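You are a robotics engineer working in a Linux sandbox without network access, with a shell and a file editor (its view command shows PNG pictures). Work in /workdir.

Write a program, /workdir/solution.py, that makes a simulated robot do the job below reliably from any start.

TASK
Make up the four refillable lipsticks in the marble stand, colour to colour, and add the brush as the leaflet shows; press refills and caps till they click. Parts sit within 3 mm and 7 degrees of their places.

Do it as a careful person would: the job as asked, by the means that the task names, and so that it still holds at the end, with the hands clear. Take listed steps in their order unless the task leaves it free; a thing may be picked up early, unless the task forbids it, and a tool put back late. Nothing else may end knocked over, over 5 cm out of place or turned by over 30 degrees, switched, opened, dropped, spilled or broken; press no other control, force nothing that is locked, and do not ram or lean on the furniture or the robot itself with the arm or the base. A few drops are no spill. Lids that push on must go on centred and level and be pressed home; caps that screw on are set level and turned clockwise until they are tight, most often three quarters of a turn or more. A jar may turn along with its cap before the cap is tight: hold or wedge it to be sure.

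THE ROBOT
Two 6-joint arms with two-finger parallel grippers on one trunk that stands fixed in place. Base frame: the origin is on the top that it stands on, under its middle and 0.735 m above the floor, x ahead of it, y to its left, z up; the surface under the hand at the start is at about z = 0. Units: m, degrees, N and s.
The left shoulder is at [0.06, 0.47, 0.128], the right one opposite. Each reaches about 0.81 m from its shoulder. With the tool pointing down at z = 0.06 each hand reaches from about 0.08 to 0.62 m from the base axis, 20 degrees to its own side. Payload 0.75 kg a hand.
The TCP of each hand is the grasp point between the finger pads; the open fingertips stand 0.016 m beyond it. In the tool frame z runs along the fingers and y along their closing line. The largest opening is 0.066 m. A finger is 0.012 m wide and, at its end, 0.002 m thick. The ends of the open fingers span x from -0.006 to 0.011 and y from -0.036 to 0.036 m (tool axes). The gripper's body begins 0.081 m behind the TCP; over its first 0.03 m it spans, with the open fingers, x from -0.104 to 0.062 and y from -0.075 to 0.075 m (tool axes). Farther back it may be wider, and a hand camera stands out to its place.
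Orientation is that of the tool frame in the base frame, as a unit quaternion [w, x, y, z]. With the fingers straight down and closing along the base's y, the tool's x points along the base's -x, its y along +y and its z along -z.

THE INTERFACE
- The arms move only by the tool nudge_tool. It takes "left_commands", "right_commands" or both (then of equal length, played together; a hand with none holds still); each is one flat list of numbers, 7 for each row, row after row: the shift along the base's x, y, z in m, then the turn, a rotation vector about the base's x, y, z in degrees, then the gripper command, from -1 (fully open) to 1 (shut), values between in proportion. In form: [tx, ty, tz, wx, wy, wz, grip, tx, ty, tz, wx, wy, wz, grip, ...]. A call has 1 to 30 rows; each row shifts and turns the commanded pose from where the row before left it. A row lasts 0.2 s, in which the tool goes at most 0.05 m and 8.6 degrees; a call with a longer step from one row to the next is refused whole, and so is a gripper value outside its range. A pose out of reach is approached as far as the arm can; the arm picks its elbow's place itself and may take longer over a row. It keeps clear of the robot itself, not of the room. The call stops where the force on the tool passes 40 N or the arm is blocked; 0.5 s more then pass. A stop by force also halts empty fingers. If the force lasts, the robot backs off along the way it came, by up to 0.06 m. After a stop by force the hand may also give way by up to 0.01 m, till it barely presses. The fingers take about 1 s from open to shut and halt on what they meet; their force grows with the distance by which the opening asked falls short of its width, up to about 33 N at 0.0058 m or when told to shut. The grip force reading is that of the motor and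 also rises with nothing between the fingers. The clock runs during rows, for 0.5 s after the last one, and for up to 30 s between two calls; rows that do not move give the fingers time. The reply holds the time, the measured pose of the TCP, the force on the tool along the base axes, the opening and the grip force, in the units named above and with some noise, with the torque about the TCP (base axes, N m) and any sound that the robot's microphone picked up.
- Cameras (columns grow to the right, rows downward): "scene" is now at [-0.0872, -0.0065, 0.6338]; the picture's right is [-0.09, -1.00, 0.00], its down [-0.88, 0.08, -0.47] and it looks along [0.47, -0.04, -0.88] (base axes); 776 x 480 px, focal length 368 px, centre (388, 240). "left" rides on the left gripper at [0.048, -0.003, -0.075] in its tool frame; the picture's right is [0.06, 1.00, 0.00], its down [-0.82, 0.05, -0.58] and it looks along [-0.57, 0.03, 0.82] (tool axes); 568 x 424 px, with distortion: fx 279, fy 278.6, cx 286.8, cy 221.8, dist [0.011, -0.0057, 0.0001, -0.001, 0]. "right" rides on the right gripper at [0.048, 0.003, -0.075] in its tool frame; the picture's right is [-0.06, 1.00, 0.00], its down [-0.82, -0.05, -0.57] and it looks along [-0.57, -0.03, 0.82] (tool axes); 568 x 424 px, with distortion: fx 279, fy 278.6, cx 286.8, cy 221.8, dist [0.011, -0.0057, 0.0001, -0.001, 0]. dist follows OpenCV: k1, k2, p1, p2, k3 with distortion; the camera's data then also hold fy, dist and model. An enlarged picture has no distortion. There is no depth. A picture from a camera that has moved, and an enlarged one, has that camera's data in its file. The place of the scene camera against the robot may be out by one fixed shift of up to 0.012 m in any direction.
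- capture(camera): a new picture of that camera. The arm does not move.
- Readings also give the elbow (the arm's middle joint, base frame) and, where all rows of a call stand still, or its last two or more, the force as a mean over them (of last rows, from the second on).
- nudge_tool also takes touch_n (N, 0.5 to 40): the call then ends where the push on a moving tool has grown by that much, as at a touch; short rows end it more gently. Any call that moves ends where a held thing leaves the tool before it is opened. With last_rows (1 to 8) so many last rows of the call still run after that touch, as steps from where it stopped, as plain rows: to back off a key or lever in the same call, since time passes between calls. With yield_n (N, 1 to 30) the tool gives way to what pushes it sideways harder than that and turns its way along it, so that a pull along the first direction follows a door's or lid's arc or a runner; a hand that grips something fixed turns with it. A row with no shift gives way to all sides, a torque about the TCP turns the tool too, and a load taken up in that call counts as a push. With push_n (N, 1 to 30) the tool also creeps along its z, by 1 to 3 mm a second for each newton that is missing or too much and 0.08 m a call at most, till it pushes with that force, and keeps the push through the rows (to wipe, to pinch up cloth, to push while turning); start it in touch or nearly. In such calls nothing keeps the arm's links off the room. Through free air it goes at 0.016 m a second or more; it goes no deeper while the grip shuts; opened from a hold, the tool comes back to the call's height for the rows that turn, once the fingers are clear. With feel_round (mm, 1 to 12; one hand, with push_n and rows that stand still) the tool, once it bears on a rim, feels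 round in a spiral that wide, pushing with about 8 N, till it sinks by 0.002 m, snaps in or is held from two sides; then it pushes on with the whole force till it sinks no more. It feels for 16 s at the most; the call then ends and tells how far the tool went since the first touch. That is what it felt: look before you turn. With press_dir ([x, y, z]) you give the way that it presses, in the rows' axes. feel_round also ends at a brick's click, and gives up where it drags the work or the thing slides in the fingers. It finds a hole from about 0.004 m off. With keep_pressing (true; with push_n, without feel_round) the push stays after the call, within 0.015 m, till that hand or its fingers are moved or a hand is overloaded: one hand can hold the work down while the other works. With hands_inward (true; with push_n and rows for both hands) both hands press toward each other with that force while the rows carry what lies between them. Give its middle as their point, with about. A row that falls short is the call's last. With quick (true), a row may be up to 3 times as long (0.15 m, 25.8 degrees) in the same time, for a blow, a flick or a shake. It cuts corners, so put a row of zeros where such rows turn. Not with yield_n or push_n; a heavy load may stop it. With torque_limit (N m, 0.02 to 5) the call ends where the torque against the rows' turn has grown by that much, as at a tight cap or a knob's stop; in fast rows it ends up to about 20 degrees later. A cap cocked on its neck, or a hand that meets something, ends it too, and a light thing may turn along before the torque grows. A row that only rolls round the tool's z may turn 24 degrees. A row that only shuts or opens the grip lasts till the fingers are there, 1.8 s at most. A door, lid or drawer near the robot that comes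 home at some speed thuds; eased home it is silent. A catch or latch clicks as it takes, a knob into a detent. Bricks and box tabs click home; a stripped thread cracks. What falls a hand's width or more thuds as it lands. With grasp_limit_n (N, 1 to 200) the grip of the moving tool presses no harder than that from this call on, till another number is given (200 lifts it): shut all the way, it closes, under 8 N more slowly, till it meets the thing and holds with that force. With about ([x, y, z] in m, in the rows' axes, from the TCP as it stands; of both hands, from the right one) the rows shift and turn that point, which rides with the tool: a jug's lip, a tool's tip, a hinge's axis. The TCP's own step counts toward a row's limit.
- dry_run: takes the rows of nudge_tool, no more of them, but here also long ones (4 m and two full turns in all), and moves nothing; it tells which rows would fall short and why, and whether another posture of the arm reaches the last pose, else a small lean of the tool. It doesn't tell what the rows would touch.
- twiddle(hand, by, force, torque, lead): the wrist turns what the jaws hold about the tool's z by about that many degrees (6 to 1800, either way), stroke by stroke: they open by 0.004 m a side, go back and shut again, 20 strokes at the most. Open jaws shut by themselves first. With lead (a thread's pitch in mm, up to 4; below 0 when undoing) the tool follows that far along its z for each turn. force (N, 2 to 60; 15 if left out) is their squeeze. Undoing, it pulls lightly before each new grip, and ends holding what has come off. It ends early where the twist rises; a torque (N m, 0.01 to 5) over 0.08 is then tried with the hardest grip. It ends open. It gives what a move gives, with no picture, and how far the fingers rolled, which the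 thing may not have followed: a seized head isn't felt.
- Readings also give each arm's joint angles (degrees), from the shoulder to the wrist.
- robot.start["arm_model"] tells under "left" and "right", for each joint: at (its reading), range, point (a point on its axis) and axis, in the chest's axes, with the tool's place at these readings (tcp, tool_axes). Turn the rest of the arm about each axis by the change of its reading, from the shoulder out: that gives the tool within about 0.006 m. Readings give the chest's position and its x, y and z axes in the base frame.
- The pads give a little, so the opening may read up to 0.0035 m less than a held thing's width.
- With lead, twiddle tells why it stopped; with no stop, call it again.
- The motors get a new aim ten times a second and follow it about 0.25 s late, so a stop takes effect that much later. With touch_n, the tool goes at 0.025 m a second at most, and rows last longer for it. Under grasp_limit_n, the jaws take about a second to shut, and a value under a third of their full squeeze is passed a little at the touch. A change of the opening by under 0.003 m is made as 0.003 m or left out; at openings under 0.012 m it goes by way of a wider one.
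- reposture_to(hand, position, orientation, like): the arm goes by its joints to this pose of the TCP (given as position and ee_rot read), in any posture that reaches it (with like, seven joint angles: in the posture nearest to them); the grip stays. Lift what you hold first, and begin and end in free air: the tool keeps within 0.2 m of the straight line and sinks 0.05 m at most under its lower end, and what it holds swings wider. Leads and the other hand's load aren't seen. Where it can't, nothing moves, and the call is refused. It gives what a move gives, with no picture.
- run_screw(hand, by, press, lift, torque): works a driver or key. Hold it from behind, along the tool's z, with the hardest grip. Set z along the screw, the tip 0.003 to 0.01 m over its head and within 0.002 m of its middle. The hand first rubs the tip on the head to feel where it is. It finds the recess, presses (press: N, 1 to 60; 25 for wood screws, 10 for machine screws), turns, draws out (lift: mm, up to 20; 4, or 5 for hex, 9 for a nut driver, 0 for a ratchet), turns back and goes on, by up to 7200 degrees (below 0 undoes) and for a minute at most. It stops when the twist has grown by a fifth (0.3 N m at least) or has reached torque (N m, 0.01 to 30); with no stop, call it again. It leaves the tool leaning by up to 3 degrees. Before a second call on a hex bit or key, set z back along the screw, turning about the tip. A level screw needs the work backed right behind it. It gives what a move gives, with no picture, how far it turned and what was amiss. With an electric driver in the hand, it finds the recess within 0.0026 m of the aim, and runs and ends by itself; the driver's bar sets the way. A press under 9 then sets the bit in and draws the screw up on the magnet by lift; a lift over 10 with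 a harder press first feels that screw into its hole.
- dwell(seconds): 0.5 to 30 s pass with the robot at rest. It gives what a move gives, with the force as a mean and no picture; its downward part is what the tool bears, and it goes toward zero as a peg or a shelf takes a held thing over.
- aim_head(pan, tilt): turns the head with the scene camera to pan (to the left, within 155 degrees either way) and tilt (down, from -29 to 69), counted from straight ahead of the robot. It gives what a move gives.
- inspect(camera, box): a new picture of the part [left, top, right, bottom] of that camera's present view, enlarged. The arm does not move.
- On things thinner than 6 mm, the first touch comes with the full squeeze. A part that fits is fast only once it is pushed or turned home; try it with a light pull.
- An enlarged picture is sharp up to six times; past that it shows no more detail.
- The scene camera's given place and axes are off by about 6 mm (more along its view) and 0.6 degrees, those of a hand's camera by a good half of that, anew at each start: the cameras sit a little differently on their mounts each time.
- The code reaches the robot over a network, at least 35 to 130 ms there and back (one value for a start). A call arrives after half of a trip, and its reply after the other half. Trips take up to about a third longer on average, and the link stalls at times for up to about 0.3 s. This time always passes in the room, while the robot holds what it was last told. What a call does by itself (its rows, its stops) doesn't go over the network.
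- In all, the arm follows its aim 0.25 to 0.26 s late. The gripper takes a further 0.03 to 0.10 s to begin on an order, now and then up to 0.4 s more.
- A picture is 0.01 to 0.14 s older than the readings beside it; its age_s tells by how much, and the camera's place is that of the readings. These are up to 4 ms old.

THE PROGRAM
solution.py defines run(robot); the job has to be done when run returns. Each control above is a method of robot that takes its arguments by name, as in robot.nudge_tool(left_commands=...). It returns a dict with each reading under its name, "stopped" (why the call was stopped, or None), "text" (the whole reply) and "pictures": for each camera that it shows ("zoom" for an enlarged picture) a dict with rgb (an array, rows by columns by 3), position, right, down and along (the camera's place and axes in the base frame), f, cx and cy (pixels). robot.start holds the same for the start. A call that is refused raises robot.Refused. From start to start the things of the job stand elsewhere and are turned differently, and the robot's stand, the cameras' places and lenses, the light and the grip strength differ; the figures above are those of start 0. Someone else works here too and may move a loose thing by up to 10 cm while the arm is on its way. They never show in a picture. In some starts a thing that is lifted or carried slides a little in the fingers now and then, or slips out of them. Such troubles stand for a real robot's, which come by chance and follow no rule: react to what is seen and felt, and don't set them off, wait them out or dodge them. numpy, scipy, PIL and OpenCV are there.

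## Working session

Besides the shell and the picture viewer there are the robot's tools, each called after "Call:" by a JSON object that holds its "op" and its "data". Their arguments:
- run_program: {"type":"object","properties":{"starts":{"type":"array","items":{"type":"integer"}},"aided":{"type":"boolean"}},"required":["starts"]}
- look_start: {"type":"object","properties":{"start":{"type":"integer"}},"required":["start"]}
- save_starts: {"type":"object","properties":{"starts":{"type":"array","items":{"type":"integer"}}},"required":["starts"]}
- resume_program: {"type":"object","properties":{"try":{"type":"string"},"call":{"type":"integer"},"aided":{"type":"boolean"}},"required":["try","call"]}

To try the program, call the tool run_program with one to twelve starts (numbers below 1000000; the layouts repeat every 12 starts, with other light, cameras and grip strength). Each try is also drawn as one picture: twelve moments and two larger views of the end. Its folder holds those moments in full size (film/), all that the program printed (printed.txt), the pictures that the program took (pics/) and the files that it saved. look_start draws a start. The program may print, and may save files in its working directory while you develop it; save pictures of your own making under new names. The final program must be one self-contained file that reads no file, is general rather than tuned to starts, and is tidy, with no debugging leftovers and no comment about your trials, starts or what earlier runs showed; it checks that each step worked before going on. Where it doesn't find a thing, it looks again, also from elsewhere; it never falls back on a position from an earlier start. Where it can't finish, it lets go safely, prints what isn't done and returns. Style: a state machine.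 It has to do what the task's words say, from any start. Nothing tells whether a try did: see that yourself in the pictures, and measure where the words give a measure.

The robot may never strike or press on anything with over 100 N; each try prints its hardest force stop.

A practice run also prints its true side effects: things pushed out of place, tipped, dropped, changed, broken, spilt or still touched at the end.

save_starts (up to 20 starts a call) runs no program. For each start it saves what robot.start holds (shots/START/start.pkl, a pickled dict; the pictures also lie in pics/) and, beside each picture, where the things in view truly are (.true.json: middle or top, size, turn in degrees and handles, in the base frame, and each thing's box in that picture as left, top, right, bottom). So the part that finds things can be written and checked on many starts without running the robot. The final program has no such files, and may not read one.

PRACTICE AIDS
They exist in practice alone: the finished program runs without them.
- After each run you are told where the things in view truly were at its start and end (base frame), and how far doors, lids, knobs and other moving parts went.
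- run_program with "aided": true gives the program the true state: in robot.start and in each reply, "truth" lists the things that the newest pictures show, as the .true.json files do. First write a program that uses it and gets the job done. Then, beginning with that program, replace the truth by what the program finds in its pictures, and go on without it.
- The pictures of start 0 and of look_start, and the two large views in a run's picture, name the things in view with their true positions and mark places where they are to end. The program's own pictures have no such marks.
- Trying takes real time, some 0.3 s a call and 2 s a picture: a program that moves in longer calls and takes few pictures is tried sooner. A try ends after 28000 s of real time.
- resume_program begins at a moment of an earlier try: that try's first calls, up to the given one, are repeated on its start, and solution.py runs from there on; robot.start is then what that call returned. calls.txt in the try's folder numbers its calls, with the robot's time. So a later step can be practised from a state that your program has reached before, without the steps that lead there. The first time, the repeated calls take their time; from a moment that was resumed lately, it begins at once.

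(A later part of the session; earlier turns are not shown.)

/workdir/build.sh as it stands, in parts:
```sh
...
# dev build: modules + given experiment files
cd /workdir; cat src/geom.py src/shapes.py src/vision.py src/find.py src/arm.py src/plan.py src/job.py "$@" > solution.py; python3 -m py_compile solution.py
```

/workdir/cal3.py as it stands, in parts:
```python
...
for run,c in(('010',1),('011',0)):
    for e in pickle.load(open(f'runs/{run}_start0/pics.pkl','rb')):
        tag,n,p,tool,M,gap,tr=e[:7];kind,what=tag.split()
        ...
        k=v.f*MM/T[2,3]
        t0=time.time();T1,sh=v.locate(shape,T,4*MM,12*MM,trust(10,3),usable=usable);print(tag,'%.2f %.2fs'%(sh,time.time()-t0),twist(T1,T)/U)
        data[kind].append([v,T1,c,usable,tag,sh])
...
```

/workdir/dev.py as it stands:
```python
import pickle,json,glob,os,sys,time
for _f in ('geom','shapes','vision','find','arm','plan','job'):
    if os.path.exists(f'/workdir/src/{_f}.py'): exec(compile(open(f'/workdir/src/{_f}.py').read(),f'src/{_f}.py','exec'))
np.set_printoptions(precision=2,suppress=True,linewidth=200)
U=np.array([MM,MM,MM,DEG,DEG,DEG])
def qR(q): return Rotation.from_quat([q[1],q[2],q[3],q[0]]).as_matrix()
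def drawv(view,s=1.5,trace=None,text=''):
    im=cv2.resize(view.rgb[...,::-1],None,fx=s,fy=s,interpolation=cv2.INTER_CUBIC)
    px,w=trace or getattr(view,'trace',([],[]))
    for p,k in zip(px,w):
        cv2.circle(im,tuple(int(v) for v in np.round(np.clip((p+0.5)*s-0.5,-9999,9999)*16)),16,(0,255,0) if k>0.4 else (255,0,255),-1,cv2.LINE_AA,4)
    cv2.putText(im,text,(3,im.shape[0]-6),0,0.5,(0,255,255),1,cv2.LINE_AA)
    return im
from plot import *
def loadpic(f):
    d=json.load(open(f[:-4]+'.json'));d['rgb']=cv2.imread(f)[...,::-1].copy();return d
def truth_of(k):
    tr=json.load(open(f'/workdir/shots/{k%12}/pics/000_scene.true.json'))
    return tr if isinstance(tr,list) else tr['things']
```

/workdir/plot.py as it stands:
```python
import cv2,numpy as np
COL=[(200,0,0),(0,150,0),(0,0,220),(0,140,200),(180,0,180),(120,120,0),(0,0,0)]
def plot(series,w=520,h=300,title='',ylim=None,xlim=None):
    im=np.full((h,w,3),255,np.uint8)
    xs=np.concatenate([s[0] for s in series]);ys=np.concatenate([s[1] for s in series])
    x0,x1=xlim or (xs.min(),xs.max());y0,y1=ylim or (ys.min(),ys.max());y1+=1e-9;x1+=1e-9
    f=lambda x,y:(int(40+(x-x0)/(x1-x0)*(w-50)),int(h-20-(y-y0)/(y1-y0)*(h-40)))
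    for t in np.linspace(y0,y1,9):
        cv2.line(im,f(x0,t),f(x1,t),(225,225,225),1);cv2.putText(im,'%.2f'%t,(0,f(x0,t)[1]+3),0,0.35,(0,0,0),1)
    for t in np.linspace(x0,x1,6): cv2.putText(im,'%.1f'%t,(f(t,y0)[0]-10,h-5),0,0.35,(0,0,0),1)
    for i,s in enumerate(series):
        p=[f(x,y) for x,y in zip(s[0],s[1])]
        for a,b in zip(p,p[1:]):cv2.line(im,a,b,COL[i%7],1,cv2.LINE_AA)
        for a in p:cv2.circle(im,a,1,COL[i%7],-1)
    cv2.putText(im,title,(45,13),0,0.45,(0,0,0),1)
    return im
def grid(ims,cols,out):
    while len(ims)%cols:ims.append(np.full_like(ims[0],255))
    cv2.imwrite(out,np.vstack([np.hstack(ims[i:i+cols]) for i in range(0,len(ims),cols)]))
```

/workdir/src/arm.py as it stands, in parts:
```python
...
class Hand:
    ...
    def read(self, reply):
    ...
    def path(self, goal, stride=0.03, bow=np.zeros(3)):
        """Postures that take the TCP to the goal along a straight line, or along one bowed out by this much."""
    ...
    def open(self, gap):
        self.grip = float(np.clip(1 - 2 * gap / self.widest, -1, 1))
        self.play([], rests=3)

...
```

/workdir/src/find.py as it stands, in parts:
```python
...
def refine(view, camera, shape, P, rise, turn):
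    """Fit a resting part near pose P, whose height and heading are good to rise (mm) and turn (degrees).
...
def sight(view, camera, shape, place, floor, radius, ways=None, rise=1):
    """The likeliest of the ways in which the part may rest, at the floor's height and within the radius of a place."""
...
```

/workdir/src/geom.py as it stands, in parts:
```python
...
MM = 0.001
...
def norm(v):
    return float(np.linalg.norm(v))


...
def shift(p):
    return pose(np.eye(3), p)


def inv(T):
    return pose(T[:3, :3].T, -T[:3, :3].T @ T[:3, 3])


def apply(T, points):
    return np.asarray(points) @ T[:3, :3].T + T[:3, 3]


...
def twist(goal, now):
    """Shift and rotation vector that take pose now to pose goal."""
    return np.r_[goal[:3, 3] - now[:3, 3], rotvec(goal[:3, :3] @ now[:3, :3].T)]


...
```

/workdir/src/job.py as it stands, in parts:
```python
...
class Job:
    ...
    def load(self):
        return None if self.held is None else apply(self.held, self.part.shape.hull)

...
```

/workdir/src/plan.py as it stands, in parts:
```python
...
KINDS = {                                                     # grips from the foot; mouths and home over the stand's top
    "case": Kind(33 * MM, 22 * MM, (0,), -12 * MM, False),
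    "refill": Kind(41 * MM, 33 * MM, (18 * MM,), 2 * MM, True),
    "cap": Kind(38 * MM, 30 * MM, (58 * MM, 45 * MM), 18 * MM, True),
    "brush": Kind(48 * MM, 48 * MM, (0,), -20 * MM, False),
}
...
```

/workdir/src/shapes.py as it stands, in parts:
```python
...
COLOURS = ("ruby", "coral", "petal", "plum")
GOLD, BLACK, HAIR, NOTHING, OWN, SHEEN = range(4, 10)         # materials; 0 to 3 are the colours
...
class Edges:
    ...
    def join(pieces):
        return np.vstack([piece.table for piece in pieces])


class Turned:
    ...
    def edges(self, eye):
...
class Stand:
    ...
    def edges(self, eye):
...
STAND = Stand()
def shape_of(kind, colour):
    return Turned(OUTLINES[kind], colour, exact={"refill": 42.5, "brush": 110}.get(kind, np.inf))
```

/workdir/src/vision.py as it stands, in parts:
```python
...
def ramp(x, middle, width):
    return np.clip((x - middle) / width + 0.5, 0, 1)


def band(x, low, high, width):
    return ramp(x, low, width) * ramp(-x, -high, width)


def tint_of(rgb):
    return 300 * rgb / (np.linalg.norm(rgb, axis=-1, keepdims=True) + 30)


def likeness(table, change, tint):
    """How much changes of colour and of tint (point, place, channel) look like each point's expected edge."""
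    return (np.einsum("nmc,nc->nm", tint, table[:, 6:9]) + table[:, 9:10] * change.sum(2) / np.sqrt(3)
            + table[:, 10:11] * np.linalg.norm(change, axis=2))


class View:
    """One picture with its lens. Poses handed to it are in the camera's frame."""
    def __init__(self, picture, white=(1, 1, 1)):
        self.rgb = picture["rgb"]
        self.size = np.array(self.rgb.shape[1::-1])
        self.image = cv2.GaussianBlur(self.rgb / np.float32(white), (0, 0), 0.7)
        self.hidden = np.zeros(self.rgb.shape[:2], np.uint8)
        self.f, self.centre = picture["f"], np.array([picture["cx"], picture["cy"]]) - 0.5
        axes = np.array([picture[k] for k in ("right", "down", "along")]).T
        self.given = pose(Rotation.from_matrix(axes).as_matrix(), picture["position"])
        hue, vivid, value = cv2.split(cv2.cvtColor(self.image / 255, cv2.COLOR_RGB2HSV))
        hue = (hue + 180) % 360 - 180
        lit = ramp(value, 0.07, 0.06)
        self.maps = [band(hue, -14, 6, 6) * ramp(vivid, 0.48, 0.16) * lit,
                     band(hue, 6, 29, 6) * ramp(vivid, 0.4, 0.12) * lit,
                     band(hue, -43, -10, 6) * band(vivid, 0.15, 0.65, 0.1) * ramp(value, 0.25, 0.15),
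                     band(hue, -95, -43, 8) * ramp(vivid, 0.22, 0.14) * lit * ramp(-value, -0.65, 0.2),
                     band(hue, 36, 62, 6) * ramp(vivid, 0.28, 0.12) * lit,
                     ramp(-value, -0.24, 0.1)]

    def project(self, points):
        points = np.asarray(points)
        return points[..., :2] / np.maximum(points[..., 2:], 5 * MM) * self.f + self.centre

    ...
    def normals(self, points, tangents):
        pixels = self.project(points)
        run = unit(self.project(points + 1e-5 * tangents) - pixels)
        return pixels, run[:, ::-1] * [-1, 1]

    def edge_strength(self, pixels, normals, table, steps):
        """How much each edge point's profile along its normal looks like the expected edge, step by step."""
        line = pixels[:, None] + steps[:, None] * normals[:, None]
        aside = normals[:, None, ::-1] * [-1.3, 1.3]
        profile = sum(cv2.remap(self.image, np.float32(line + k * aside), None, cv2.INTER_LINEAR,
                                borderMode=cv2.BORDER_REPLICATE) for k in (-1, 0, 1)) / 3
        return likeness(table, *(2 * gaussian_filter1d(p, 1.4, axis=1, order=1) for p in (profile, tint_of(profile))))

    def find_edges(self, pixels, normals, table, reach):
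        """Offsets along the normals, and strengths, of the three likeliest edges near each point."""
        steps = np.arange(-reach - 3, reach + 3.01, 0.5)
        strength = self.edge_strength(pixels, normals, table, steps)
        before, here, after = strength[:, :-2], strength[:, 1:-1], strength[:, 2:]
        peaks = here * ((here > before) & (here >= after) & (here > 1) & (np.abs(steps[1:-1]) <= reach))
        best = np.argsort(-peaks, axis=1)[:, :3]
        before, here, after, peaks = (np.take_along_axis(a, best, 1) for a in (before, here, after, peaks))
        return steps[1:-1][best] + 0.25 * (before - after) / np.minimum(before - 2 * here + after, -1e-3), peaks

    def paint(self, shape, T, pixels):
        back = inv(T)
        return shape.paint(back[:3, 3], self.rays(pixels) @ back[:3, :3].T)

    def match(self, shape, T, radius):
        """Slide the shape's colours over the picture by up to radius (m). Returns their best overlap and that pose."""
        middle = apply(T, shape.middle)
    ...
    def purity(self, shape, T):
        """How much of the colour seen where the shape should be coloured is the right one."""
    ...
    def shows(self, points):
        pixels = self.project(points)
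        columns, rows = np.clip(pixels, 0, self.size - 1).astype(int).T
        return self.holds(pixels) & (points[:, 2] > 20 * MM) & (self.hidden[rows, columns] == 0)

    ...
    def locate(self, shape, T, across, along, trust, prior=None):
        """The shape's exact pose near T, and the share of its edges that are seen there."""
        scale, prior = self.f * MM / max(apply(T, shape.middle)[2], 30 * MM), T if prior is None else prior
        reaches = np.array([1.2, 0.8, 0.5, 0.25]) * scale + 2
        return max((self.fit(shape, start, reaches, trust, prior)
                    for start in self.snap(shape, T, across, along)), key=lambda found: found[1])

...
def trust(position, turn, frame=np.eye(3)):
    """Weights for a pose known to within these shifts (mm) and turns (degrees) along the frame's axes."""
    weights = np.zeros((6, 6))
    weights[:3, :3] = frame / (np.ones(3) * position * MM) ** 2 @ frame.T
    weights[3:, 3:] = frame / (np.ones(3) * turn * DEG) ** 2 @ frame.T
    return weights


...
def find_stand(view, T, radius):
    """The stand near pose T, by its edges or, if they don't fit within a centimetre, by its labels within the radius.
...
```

```bash
cd /workdir && ls runs/014_start0 && grep -vE " (travel|approach|grasp|carry|align|insert|press|release|choose) ?" runs/014_start0/log.txt | cut -c1-130 | head -150
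```

```text
calls.txt
film
film.png
log.txt
pics
printed.txt
recs.pkl
solution.py
0 0 prepare 
6 10 survey 
11 11 found petal cap 0.90 [245.4 286.6 27.3] [-0.0 0.0 1.0]
11 11 found coral refill 0.89 [71.1 -223.2 32.1] [-0.0 0.0 1.0]
11 11 found coral cap 0.87 [182.5 289.9 27.3] [-0.0 0.0 1.0]
11 11 found coral case 0.85 [125.7 192.9 18.6] [-0.0 -0.0 1.0]
11 11 found petal refill 0.82 [157.9 -311.5 31.9] [-0.0 0.0 1.0]
11 11 found ruby cap 0.81 [244.7 199.8 26.9] [-0.0 0.0 1.0]
11 11 found ruby refill 0.80 [155.1 -238.9 31.9] [-0.0 0.0 1.0]
11 11 found plum refill 0.80 [73.3 -295.2 31.8] [-0.0 -0.0 1.0]
11 11 found ruby case 0.71 [59.7 284.2 18.3] [-0.0 -0.0 1.0]
11 11 found plum cap 0.71 [184.1 203.4 27.1] [-0.0 -0.0 1.0]
11 11 found petal case 0.66 [60.7 198.2 18.9] [-0.0 -0.0 1.0]
11 11 found plum case 0.59 [120.4 281.7 18.2] [-0.0 -0.0 1.0]
11 11 found brush 0.88 [230.8 -290.3 8.9] [-0.2 -1.0 0.0]
11 11 plan plum case cost 0.54 left lean 7
11 11 calibrate 
13 37 stand 0.75
17 44 part 0.45 [5.5 -4.6 -2.6 -0.8 0.3 -0.7]
17 44 survey 
23 50 found plum case 0.63 [121.1 282.5 18.3] [-0.0 -0.0 1.0]
23 50 plan plum case cost 0.53 left lean 7
27 63 part 0.48 [4.6 -5.5 -2.1 -0.4 0.7 -0.6]
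27 63 survey 
33 69 found plum case 0.60 [119.8 280.5 18.3] [-0.0 -0.0 1.0]
33 69 plan plum case cost 0.55 left lean 7
37 80 part 0.47 [6.3 -3.8 -2.3 -0.4 0.9 -0.5]
37 80 survey 
43 86 found plum case 0.64 [121.1 283.7 18.3] [-0.0 -0.0 1.0]
43 86 plan plum case cost 0.53 left lean 7
47 101 part 0.48 [4.5 -6.7 -1.7 -0.4 1.0 -0.3]
47 101 survey 
53 107 found plum case 0.64 [118.7 279.7 18.1] [-0.0 -0.0 1.0]
53 107 plan plum case cost 0.55 left lean 7
57 122 part 0.39 [6.6 -1.9 -1.6 -0.9 0.7 -0.1]
57 122 survey 
63 127 found plum case 0.56 [122.4 284.6 18.7] [-0.0 0.0 1.0]
63 127 plan plum case cost 0.54 left lean 7
67 142 part 0.43 [1.9 -5.8 -2.5 0.8 -0.8 0.8]
67 142 survey 
73 147 found plum case 0.62 [121.1 282.5 18.4] [-0.0 -0.0 1.0]
73 147 plan petal case cost 0.31 left lean 0
77 162 part 0.68 [4.7 -9.1 -4.5 1.8 0.4 2.2]
79 164 part 0.40 [-1.8 2.8 0.6 1.1 -0.1 1.1]
79 164 survey 
86 172 found petal case 0.64 [60.0 197.5 18.9] [-0.0 -0.0 1.0]
86 172 plan petal case cost 0.31 left lean 0
90 186 part 0.71 [6.3 -6.5 -4.5 0.4 0.4 0.7]
92 188 part 0.54 [-1.9 1.8 1.0 0.6 0.3 0.9]
92 188 survey 
99 196 found petal case 0.62 [61.3 200.7 19.2] [-0.0 0.0 1.0]
99 196 plan petal case cost 0.31 left lean 0
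103 211 part 0.63 [5.3 -9.7 -4.7 1.4 -0.2 1.4]
105 213 part 0.56 [-1.7 2.3 1.0 0.2 0.2 0.5]
107 216 at [0.7 -0.2 0.6 -0.0 0.0 0.1]
108 218 shut 22.7 32.9
111 221 held 0.84 [-0.2 -0.2 -2.9 0.5 0.8 -0.0]
112 224 over cost 0.70 [79.8 31.6 69.1 -5.4 81.4 1.7]
113 224 held 0.87 [0.3 0.1 -0.1 0.1 0.7 -0.0]
113 224 stand 0.89
113 224 foot [2.8 -0.9 46.0] [2.4 2.9 44.4]
115 226 held 0.81 [0.2 0.1 0.1 -0.0 0.5 0.0]
115 226 stand 0.88
115 226 foot [-1.6 1.4 10.0] [0.2 1.4 10.3]
116 228 settled [-0.0 0.1 2.9] 3
117 229 push [-0.0 -0.3 -1.8] [0.6 -1.3 1.5] None False
118 230 push [-0.0 -0.3 -6.2] [0.8 -0.6 3.8] None False
119 231 push [-0.2 -1.1 -10.4] [1.4 -2.0 2.5] None False
120 233 push [-0.2 -1.2 -13.4] [1.3 -1.5 6.7] None False
121 234 ease [-0.1 -1.2 -13.4] [1.1 -0.7 1.0]
124 238 stand 0.86
124 238 check petal case 0.59 [1.2 -2.9 -6.0 1.5 -0.7 -0.0] False
124 238 plan petal case cost 0.62 right lean 0
126 246 calibrate 
128 250 stand 0.86
132 256 part 0.52 [0.1 1.1 -4.4 0.4 0.1 0.0]
132 256 survey 
138 262 found petal case 0.59 [149.5 -23.0 40.7] [-0.0 0.0 1.0]
138 262 plan petal case cost 0.31 right lean 0
142 276 part 0.61 [7.8 6.2 -16.3 0.4 0.7 0.2]
144 277 part 0.16 [-0.7 0.8 0.4 1.5 0.1 -0.0]
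144 277 survey 
151 284 found petal case 0.61 [154.2 -21.1 41.1] [-0.0 -0.0 1.0]
151 284 plan petal case cost 0.31 right lean 0
155 299 part 0.57 [3.0 3.9 -16.0 0.5 1.3 1.5]
157 301 part 0.16 [-0.3 2.6 -4.9 1.0 0.8 1.7]
157 301 survey 
164 307 found petal case 0.64 [154.8 -19.8 40.7] [-0.0 -0.0 1.0]
164 307 plan coral case cost 0.31 left lean 0
168 321 part 0.85 [2.4 -1.6 -2.1 1.2 0.2 1.6]
170 323 part 0.83 [-0.9 0.0 -0.0 1.8 -0.6 1.5]
172 326 at [-0.3 1.1 -0.4 0.4 0.1 -0.2]
173 328 shut 22.7 33.1
176 331 held 0.90 [-0.0 0.1 -0.8 0.2 1.6 -0.0]
177 333 over cost 0.52 [77.6 21.6 84.6 -4.4 75.0 4.5]
178 333 held 0.89 [0.2 0.1 -0.1 0.0 0.4 -0.0]
178 333 stand 0.84
178 333 foot [0.5 1.1 47.7] [-0.0 -0.7 47.7]
180 336 held 0.97 [0.3 -0.2 -0.1 0.5 0.5 -0.0]
180 336 stand 0.81
180 336 foot [0.3 0.2 10.2] [0.9 0.7 10.2]
186 ! stopped in row 2 (left hand): the held thing left the tool; the commanded pose is now the measured one ['stopped in row 2 (l
186 343 settled [-0.3 -11.8 8.2] 7
187 344 push [-0.3 -11.8 8.2] [-0.4 -1.3 11.2] None False
187 344 UPSET None
187 344 recover 
189 348 survey 
195 353 found coral case 0.71 [161.3 22.2 38.0] [0.6 -0.8 -0.0]
195 353 plan coral case cost 33.07 right lean 43
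195 353 survey 
200 361 found coral case 0.72 [162.5 25.5 37.9] [0.6 -0.8 -0.0]
200 361 plan coral case cost 29.61 right lean 43
200 361 survey 
205 372 found coral case 0.63 [161.4 22.0 37.9] [0.9 -0.5 -0.0]
205 372 plan ruby case cost 0.37 left lean 0
209 386 part 0.76 [9.1 -8.7 2.4 0.3 -1.4 -0.4]
211 388 part 0.75 [-2.5 1.4 2.1 -0.3 0.2 -0.7]
213 391 at [0.1 0.1 0.2 -0.0 -0.3 0.1]
214 393 shut 22.4 32.6
217 396 held 0.83 [0.2 -0.3 -4.5 0.9 -1.7 0.0]
218 398 over cost 3.05 [76.2 15.9 94.0 -5.3 74.5 -1.9]
219 398 held 0.92 [0.1 -0.0 -0.4 0.7 -0.3 0.0]
219 398 stand 0.78
219 398 foot [-1.3 1.4 48.7] [0.2 -0.7 48.7]
221 401 held 0.93 [0.4 0.2 -0.3 -0.4 0.5 -0.0]
221 401 stand 0.62
221 401 foot [-0.1 1.7 9.5] [-5.3 3.7 8.4]
223 403 held 0.91 [-0.1 -0.1 0.3 0.3 0.2 0.0]
223 403 stand 0.70
223 403 foot [1.0 -0.7 8.3] [2.1 -2.4 9.6]
225 405 settled [0.1 0.4 2.7] 4
226 407 push [0.2 0.3 -3.5] [0.0 -0.2 2.2] None False
227 408 push [0.4 0.1 -8.9] [0.7 -0.6 1.1] None False
228 409 push [0.4 -0.1 -9.8] [0.3 -0.1 9.5] None False
229 411 ease [-0.0 0.4 -9.4] [1.0 -3.4 -2.9]
232 414 stand 0.75
232 414 check ruby case 0.71 [0.5 0.0 -3.6 0.4 1.3 0.0] False
232 414 plan ruby refill cost 0.56 right lean 14
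238 428 part 0.77 [0.5 6.5 2.4 1.4 1.4 0.7]
240 429 part 0.77 [0.3 -0.4 0.0 -0.6 0.3 0.4]
242 432 at [-1.0 -0.5 -0.8 -0.2 -0.1 0.2]
243 434 shut 15.4 32.8
246 437 held 0.93 [-0.1 -0.1 0.0 -0.1 -0.5 0.0]
247 441 over cost 0.37 [75.3 39.5 54.3 11.3 79.1 -54.2]
248 441 held 0.90 [-0.0 -0.1 -0.0 0.6 -0.1 -0.1]
248 441 stand 0.71
248 441 foot [0.9 0.1 41.6] [1.5 -5.0 40.8]
250 443 held 0.92 [-0.2 -0.1 1.0 -0.1 0.4 0.0]
250 443 stand 0.75
250 443 foot [0.2 1.8 29.1] [0.3 1.9 28.5]
```

```bash
cd /workdir && grep -vE " (travel|approach|grasp|carry|align|insert|press|release|choose|found) ?" runs/014_start0/log.txt | cut -c1-130 | awk '$1>250' | head -70; grep "!" runs/014_start0/log.txt | cut -c1-400; sed -n 180,188p runs/014_start0/calls.txt; cat >> dev.py <<'EOF'
import zlib
def recs(run): 
    return pickle.load(open(glob.glob(f'/workdir/runs/{run}*/recs.pkl')[0],'rb'))
def rec_view(run,r):
    d=glob.glob(f'/workdir/runs/{run}*')[0]
    v=View(loadpic(f"{d}/pics/{r['n']:03d}_zoom.png"),r['white'])
    v.hidden=np.unpackbits(np.frombuffer(zlib.decompress(r['hidden']),np.uint8))[:v.hidden.size].reshape(v.hidden.shape)
    return v
def rec_shape(r):
    if r['tag']=='stand': return STAND
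    n=r['part'].split();return shape_of(n[-1],COLOURS.index(n[0]) if len(n)>1 else 4)
def overlay(v,shape,T,crop=None,size=300,text='',dots=True):
    t=shape.edges(inv(T)[:3,3]);p=apply(T,t[:,:3]);px=v.project(p[v.shows(p)])
    im=np.clip(v.rgb[...,::-1].astype(float)*1.0,0,255).astype(np.uint8)
    if crop:
        m=v.project(apply(T,shape.middle));s=size/crop;M=np.array([[s,0,size/2-m[0]*s],[0,s,size/2-m[1]*s]]);sz=(size,size)
    else: s=size/568;M=np.array([[s,0,0],[0,s,0]]);sz=(size,int(424*s))
    im=cv2.warpAffine(im,M,sz,flags=cv2.INTER_CUBIC)
    for q in px*s+M[:,2]:
        if dots: cv2.circle(im,tuple(int(x) for x in np.round(q*16)),12,(0,255,0),-1,cv2.LINE_AA,4)
    cv2.putText(im,text,(3,im.shape[0]-6),0,0.45,(0,255,255),1,cv2.LINE_AA);return im
EOF
cat > show.py <<'EOF'
from dev import *
run=sys.argv[1];crop=int(sys.argv[2]);want=sys.argv[3:]
ims=[]
for r in recs(run):
    if f"{r['n']}{r['tag'][0]}" in want:
        ims.append(overlay(rec_view(run,r),rec_shape(r),r['T'],crop or None,300 if crop else 520,' '.join(r['text'].split()[0:1]+r['text'].split()[2:5])))
grid(ims,5 if crop else 3,'v/m.png')
EOF
python3 show.py 014 130 17p 77p 79p 105p 111h 124c 168p 170p 211p 217h
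```

```text
253 447 settled [-0.5 0.3 21.4] 5
254 448 push [0.2 0.2 15.7] [1.3 2.6 5.6] None False
255 449 push [0.3 1.3 15.8] [1.7 2.5 10.9] None False
256 451 ease [-0.1 -1.6 15.7] [-0.7 -5.2 1.2]
258 452 held 0.92 [-0.0 -0.1 0.3 0.4 0.2 -0.1]
258 452 stand 0.74
258 452 foot [0.2 1.6 29.9] [-0.1 1.9 29.6]
259 454 settled [-0.4 -0.3 21.7] 1
260 456 push [-0.5 -0.8 16.3] [-0.3 1.2 2.5] None False
261 457 push [0.1 -0.5 9.7] [0.4 1.8 1.5] None False
262 458 push [0.7 -0.6 2.8] [1.7 6.4 6.6] None False
263 459 push [0.9 0.0 2.8] [0.3 4.1 6.1] None False
264 460 push [0.9 0.7 2.7] [0.5 1.9 8.6] None False
265 461 push [1.1 1.1 2.6] [0.3 3.3 10.6] None False
266 462 push [1.1 1.7 2.4] [1.0 0.9 12.5] None False
267 464 push [1.3 1.9 2.3] [0.8 -0.2 14.9] None False
268 465 push [1.2 2.0 2.2] [0.7 0.2 16.0] None False
269 ! None ['heard: snap']
269 466 push [1.2 1.8 1.4] [1.4 -1.3 17.8] None True
270 468 ease [0.7 -0.3 1.5] [-1.9 -5.0 2.5]
273 471 stand 0.73
273 471 check ruby refill 0.64 [0.1 -0.6 -0.2 0.2 0.5 0.0] True
273 471 plan ruby cap cost 0.03 left lean 0
279 483 part 0.80 [-4.7 -3.6 2.5 -0.3 0.1 -0.2]
281 485 part 0.72 [0.9 -0.6 0.8 0.6 0.3 -0.0]
283 488 at [-0.1 -0.6 -0.4 0.0 0.2 -0.0]
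284 490 shut 22.7 33.1
287 493 held 0.93 [2.8 0.3 -4.6 -0.7 4.1 0.0]
288 495 over cost 0.04 [75.7 9.4 96.9 -4.6 71.4 -23.0]
289 495 held 0.89 [-0.1 -0.0 0.2 0.1 0.1 -0.0]
289 495 stand 0.63
289 495 foot [0.1 0.9 74.7] [-0.6 0.6 75.2]
291 497 held 0.93 [0.1 -0.2 -0.3 0.2 -0.1 -0.0]
291 497 stand 0.70
291 497 foot [1.2 0.5 67.6] [1.7 0.3 68.1]
294 501 settled [-0.2 0.0 61.0] 5
296 503 settled [-0.1 -0.1 47.8] 2
297 504 push [0.2 -0.7 42.2] [0.6 -0.1 2.1] None False
298 506 push [0.1 -0.2 36.1] [0.1 -1.2 2.0] None False
299 507 push [0.0 0.4 30.3] [-0.1 -1.4 1.2] None False
300 508 push [-0.1 -0.1 24.4] [-0.1 -1.8 2.6] None False
301 509 push [-0.4 1.0 18.6] [-0.3 -0.5 2.2] None False
302 510 push [0.2 0.1 18.2] [-1.1 -0.7 5.7] None False
303 511 push [0.3 -1.0 18.3] [-1.8 0.2 9.0] None False
304 ! None ['heard: snap']
304 513 push [0.2 -1.5 16.8] [-1.0 1.8 13.3] None True
305 514 ease [-0.3 0.8 17.1] [0.0 -0.5 -0.2]
308 517 stand 0.80
308 517 check ruby cap 0.82 [0.0 0.7 -2.6 0.6 0.5 0.0] True
308 517 plan brush cost 23.38 right lean 43
308 517 survey 
315 524 plan brush cost 17.54 right lean 43
315 524 survey 
320 534 inspect 
325 543 final ruby cap 0.82 [1.6 0.8 -0.5 -0.4 -1.2 -0.0]
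325 543 finish 
186 ! stopped in row 2 (left hand): the held thing left the tool; the commanded pose is now the measured one ['stopped in row 2 (left hand): the held thing left the tool; the commanded pose is now the measured one']
269 ! None ['heard: snap']
304 ! None ['heard: snap']
180 335.7 s inspect
181 337.7 s nudge_tool
182 338.6 s nudge_tool
183 339.6 s nudge_tool
184 340.6 s nudge_tool
185 341.5 s nudge_tool
186 343.3 s nudge_tool
187 344.4 s nudge_tool
188 346.2 s nudge_toolTraceback (most recent call last):
  File "/workdir/show.py", line 6, in <module>
    ims.append(overlay(rec_view(run,r),rec_shape(r),r['T'],crop or None,300 if crop else 520,' '.join(r['text'].split()[0:1]+r['text'].split()[2:5])))
                       ~~~~~~~~^^^^^^^
  File "/workdir/dev.py", line 25, in rec_view
    v=View(loadpic(f"{d}/pics/{r['n']:03d}_zoom.png"),r['white'])
           ~~~~~~~^^^^^^^^^^^^^^^^^^^^^^^^^^^^^^^^^^^
  File "/workdir/dev.py", line 16, in loadpic
    d=json.load(open(f[:-4]+'.json'));d['rgb']=cv2.imread(f)[...,::-1].copy();return d
                ~~~~^^^^^^^^^^^^^^^^
FileNotFoundError: [Errno 2] No such file or directory: '/workdir/runs/014_start0/pics/017_zoom.json'
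```

View /workdir/v/m.png

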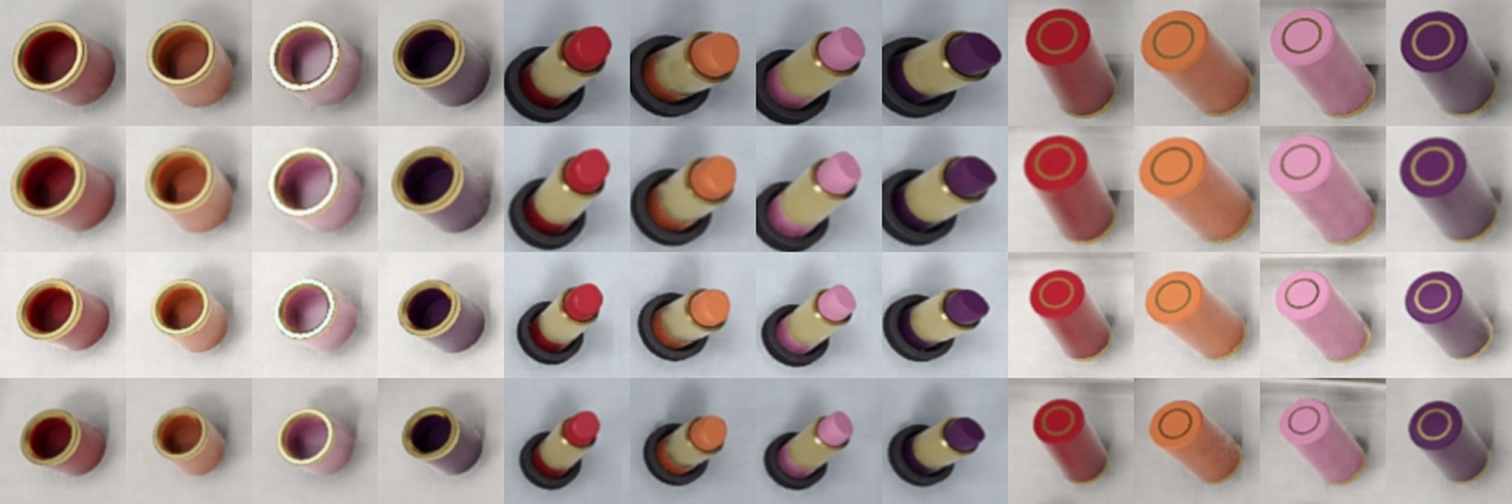

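```bash
cd /workdir && ls runs/014_start0/pics | grep png | head -22 | tr '\n' ' '; ls runs/014_start0/pics | grep -c png; head -20 runs/014_start0/calls.txt | tr '\n' ';'; python3 -c "
from dev import *
print([r['n'] for r in recs('014')][:12])"
```

```text
000_left.png 000_right.png 000_scene.png 004_zoom.png 007_zoom.png 010_zoom.png 011_zoom.png 012_zoom.png 013_zoom.png 016_zoom.png 021_zoom.png 025_zoom.png 026_zoom.png 027_zoom.png 028_zoom.png 034_zoom.png 038_zoom.png 039_zoom.png 040_zoom.png 041_zoom.png 047_zoom.png 051_zoom.png 125
1 2.0 s nudge_tool;2 5.2 s nudge_tool;3 5.3 s inspect;4 7.2 s nudge_tool;5 9.8 s nudge_tool;6 9.8 s inspect;7 11.1 s aim_head;8 11.2 s inspect;9 11.2 s inspect;10 11.3 s inspect;11 11.4 s inspect;12 37.1 s nudge_tool;13 37.2 s inspect;14 40.0 s nudge_tool;15 43.2 s nudge_tool;16 44.4 s nudge_tool;17 44.4 s inspect;18 48.7 s nudge_tool;19 49.9 s aim_head;20 50.0 s inspect;[13, 17, 27, 37, 47, 57, 67, 77, 79, 90, 92, 103]
```

```bash
cd /workdir && python3 - <<'EOF'
s=open('dev.py').read()
s=s.replace('''    v=View(loadpic(f"{d}/pics/{r['n']:03d}_zoom.png"),r['white'])''','''    v=View(loadpic(pic_file(d,r['n'])),r['white'])''')
s+='''def pic_file(d,n):
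    calls=[l.split() for l in open(d+'/calls.txt')]
    k=sum(1 for c in calls if c[-1]=='inspect' and int(c[0])<=n)
    return sorted(glob.glob(d+'/pics/*_zoom.png'),key=lambda f:int(os.path.basename(f).split('_')[0]))[k-1]
'''
open('dev.py','w').write(s)
EOF
python3 show.py 014 130 17p 77p 79p 105p 111h 124c 168p 170p 211p 217h
```

```text
(no output)
```

View /workdir/v/m.png

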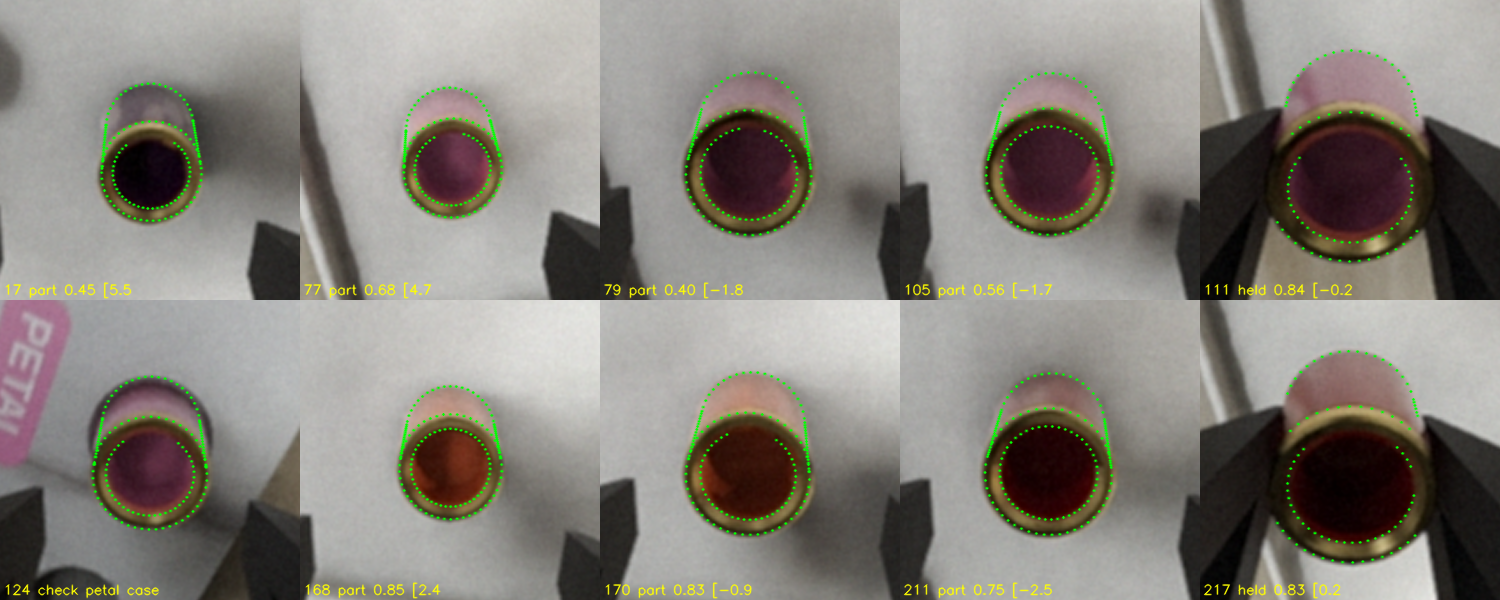

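```bash
cd /workdir && cat > t2.py <<'EOF'
from dev import *
for r in recs('014'):
    if r['tag'] in('part','held','check') and r['n'] in (17,79,105,111,170,211,217,240,281,246,287):
        v=rec_view('014',r);sh=rec_shape(r);T=r['T']
        hsv=cv2.cvtColor(v.image/255,cv2.COLOR_RGB2HSV);hsv[...,0]=(hsv[...,0]+180)%360-180
        m=v.project(apply(T,sh.middle)).astype(int)
        g=np.stack(np.meshgrid(np.arange(m[0]-70,m[0]+70),np.arange(m[1]-70,m[1]+70)),-1);pa=v.paint(sh,T,g.astype(float))
        out=''
        for mat in (COLOURS.index(r['part'].split()[0]),GOLD,SHEEN):
            mk=cv2.erode(np.uint8(pa==mat),np.ones((3,3)))>0;a=hsv[g[...,1],g[...,0]][mk]
            if len(a)>5: out+=' | %d: '%mat+' '.join(str(np.round(np.percentile(a[:,i]*k,[10,50,90])).astype(int)) for i,k in enumerate((1,100,100)))
        print(r['n'],r['part'],'m %.2f p %.2f'%(v.match(sh,T,MM)[0],v.purity(sh,T)),out.replace('[ ','[').replace('  ',' '))
a=hsv[330:400,20:120].reshape(-1,3);print('finger',[np.round(np.percentile(a[:,i]*k,[5,50,95])) for i,k in enumerate((1,100,100))],r['white'])
EOF
python3 t2.py
```

```text
17 plum case m 0.55 p 0.47  | 3: [-62 -49 -2] [57 78 90] [2 6 11] | 4: [35 40 42] [40 49 59] [28 40 54] | 9: [-28 -6 13] [9 12 14] [36 41 49]
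79 petal case m 0.49 p 0.41  | 2: [-22 -19 -10] [55 59 63] [14 20 28] | 4: [17 38 41] [50 60 76] [16 27 45] | 9: [-11 -6 22] [15 18 24] [54 58 61]
105 petal case m 0.61 p 0.61  | 2: [-22 -20 -11] [53 57 60] [20 25 34] | 4: [23 38 41] [49 57 67] [21 32 50] | 9: [-11 -6 19] [14 17 22] [62 67 69]
111 petal case m 0.45 p 0.44  | 2: [-23 -20 -7] [55 60 65] [15 19 30] | 4: [8 36 42] [50 62 71] [14 22 39] | 9: [-15 -10 34] [15 19 34] [55 64 68]
170 coral case m 0.82 p 1.00  | 1: [11 13 15] [83 86 91] [19 21 29] | 4: [26 38 41] [48 58 72] [26 32 48] | 9: [15 17 26] [23 28 35] [66 71 74]
211 ruby case m 0.83 p 0.86  | 0: [-4 -2 3] [88 94 98] [10 13 20] | 4: [31 39 41] [49 55 70] [20 33 47] | 9: [7 10 22] [20 26 32] [46 53 58]
217 ruby case m 0.71 p 0.77  | 0: [-4 -1 5] [87 95 99] [4 8 16] | 4: [32 40 43] [43 56 69] [10 24 59] | 9: [5 8 14] [20 26 35] [50 56 61]
240 ruby refill m 0.83 p 0.87  | 0: [-6 -5 1] [51 69 80] [7 25 54] | 4: [42 46 47] [27 40 45] [42 52 61]
246 ruby refill m 0.84 p 0.87  | 0: [-7 -4 3] [48 72 84] [13 20 35] | 4: [41 45 47] [38 43 56] [11 54 58]
281 ruby cap m 0.78 p 0.89  | 0: [-5 -3 1] [75 91 98] [15 22 43] | 4: [12 16 32] [61 77 85] [11 21 34] | 9: [0 3 8] [19 35 51] [53 61 65]
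287 ruby cap m 0.66 p 0.90  | 0: [-5 -2 3] [72 92 97] [7 10 31] | 4: [21 29 36] [56 70 78] [8 11 16] | 9: [-2 2 11] [32 44 62] [38 52 59]
finger [array([-114.,   26.,  132.]), array([ 2.,  7., 13.]), array([6., 8., 9.])] [0.99 1.   1.  ]
```

```bash
cd /workdir && cp src/vision.py v/vision_old.py && python3 - <<'EOF'
s=open('src/vision.py').read()
a=s.index('        lit = ramp');b=s.index('    def project')
s=s[:a]+'''        lit = ramp(vivid * value, 0.02, 0.02)
        self.maps = [band(hue, -12, 6, 6) * ramp(vivid, 0.48, 0.16) * lit,
                     band(hue, 6, 28, 6) * ramp(vivid, 0.4, 0.12) * lit,
                     band(hue, -40, -11, 6) * band(vivid, 0.15, 0.75, 0.1) * lit,
                     band(hue, -95, -40, 8) * ramp(vivid, 0.22, 0.14) * lit * ramp(-value, -0.65, 0.2),
                     band(hue, 34, 62, 6) * ramp(vivid, 0.3, 0.12) * lit,
                     ramp(-value, -0.24, 0.1)]

'''+s[b:]
a=s.index('    def edge_strength');b=s.index('    def paint(self, shape')
s=s[:a]+'''    def find_edges(self, pixels, normals, table, reach):
        """Offsets along the normals, and strengths, of the three edges near each point that are most like its own."""
        steps = np.arange(-reach - 3, reach + 3.01, 0.5)
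        line = pixels[:, None] + steps[:, None] * normals[:, None]
        aside = normals[:, None, ::-1] * [-1.3, 1.3]
        profile = sum(cv2.remap(self.image, np.float32(line + k * aside), None, cv2.INTER_LINEAR,
                                borderMode=cv2.BORDER_REPLICATE) for k in (-1, 0, 1)) / 3
        change, tint = (2 * gaussian_filter1d(p, 1.4, axis=1, order=1) for p in (profile, tint_of(profile)))
        strength, slope = gaussian_filter1d(likeness(table, change, tint), 1, axis=1)[:, 1:-1], np.linalg.norm(change, axis=2)
        before, here, after = slope[:, :-2], slope[:, 1:-1], slope[:, 2:]
        peaks = strength * ((here > before) & (here >= after) & (strength > 1) & (np.abs(steps[1:-1]) <= reach))
        best = np.argsort(-peaks, axis=1)[:, :3]
        before, here, after, peaks = (np.take_along_axis(a, best, 1) for a in (before, here, after, peaks))
        return steps[1:-1][best] + 0.25 * (before - after) / np.minimum(before - 2 * here + after, -1e-3), peaks

'''+s[b:]
open('src/vision.py','w').write(s)
EOF
cat > t2.py <<'EOF'
from dev import *
import dev
if len(sys.argv)>1: exec(open('v/vision_old.py').read(),dev.__dict__);View=dev.View;find_stand=dev.find_stand
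R=recs('014');out=[]
for i,r in enumerate(R):
    if r['tag']=='check':
        vs=rec_view('014',R[i-1]);S,s=find_stand(vs,R[i-1]['T'],0.04)
        v=rec_view('014',r);sh=rec_shape(r);n=r['part'].split();k=KINDS[n[1]]
        home=S@shift(STAND.sockets[COLOURS.index(n[0])]+k.home*Z)
        T,share=v.locate(sh,home,3*MM,6*MM,trust([10,10,10],1.5,S[:3,:3]))
        print(r['part'],'stand %.2f share %.2f m %.2f p %.2f'%(s,share,v.match(sh,T,MM)[0],v.purity(sh,T)),twist(inv(S)@T,inv(S)@home)/U)
for run in ('010','011'):
    P=pickle.load(open(f'runs/{run}_start0/pics.pkl','rb'))
    for a,b in zip(P,P[1:]):
        if a[0].endswith('above') and b[0].endswith('abovez'):
            kind=a[0].split()[0];c=1 if run=='010' else 0;sh=shape_of(kind,c);res=[]
            for p in (a,b):
                v=View(p[2]);cam=p[3]@inv(p[4])
                s,Pp=sight(v,cam,sh,p[3][:3,3]*[1,1,0]+[0,0,0.02],0.004,15*MM,[np.eye(4)],rise=8);res.append((s,Pp))
            print(run,kind,'%.2f %.2f'%(res[0][0],res[1][0]),'full-zoom',twist(res[0][1],res[1][1])/U,'z',res[1][1][2,3]/MM)
print(['%d:%.2f'%(r['n'],refine(rec_view('014',r),r['tool']@inv(r['mount']),rec_shape(r),r['tool']@inv(r['mount'])@r['T'],5,12)[0]) for r in R if r['tag']=='part' and r['n'] in(17,27,57,77,79,92,105,168,211,240,281)])
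EOF
python3 t2.py old; echo; python3 t2.py
```

```text
petal case stand 0.86 share 0.71 m 0.69 p 0.75 [ 3.07  1.36 -6.78 -0.09  1.43  0.  ]
ruby case stand 0.76 share 0.83 m 0.82 p 0.87 [ 0.61  2.29 -8.76 -0.14  1.16 -0.  ]
ruby refill stand 0.73 share 0.73 m 0.72 p 0.79 [ 0.64  0.32 -0.18 -0.47  0.1   0.  ]
ruby cap stand 0.80 share 0.85 m 0.80 p 0.99 [-0.67 -0.07 -2.68 -0.61  0.56  0.  ]
011 case 0.00 0.00 full-zoom [24.3  -3.74  0.    0.    0.    0.  ] z 4.000000000000031
011 refill 0.68 0.66 full-zoom [ 0.42 -0.07 -1.99  0.2   0.57  0.01] z 4.225976430457245
011 cap 0.81 0.88 full-zoom [ 0.52 -0.53 -1.56 -0.56  0.32  0.04] z 5.142501208924427
['17:0.44', '27:0.48', '57:0.39', '77:0.70', '79:0.39', '92:0.53', '105:0.57', '168:0.86', '211:0.75', '240:0.76', '281:0.73']

petal case stand 0.87 share 0.70 m 0.79 p 0.82 [ 2.77  1.51 -6.38  0.26  2.02 -0.  ]
ruby case stand 0.77 share 0.78 m 0.85 p 0.87 [ 0.61  2.24 -8.49  0.29  2.07 -0.01]
ruby refill stand 0.72 share 0.81 m 0.74 p 0.78 [ 0.29 -0.66  0.34 -0.92  0.92  0.  ]
ruby cap stand 0.83 share 0.85 m 0.80 p 0.99 [-0.79 -0.16 -1.54 -0.5   0.44  0.  ]
011 case 0.00 0.00 full-zoom [24.3  -3.74  0.    0.    0.    0.  ] z 4.000000000000031
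011 refill 0.68 0.66 full-zoom [ 0.25 -0.05 -1.46  0.11  0.49  0.02] z 4.352300885880761
011 cap 0.80 0.88 full-zoom [ 0.74 -0.74 -1.31 -0.84 -0.14  0.06] z 5.254092637767882
['17:0.65', '27:0.64', '57:0.62', '77:0.75', '79:0.75', '92:0.75', '105:0.76', '168:0.81', '211:0.78', '240:0.80', '281:0.76']
```

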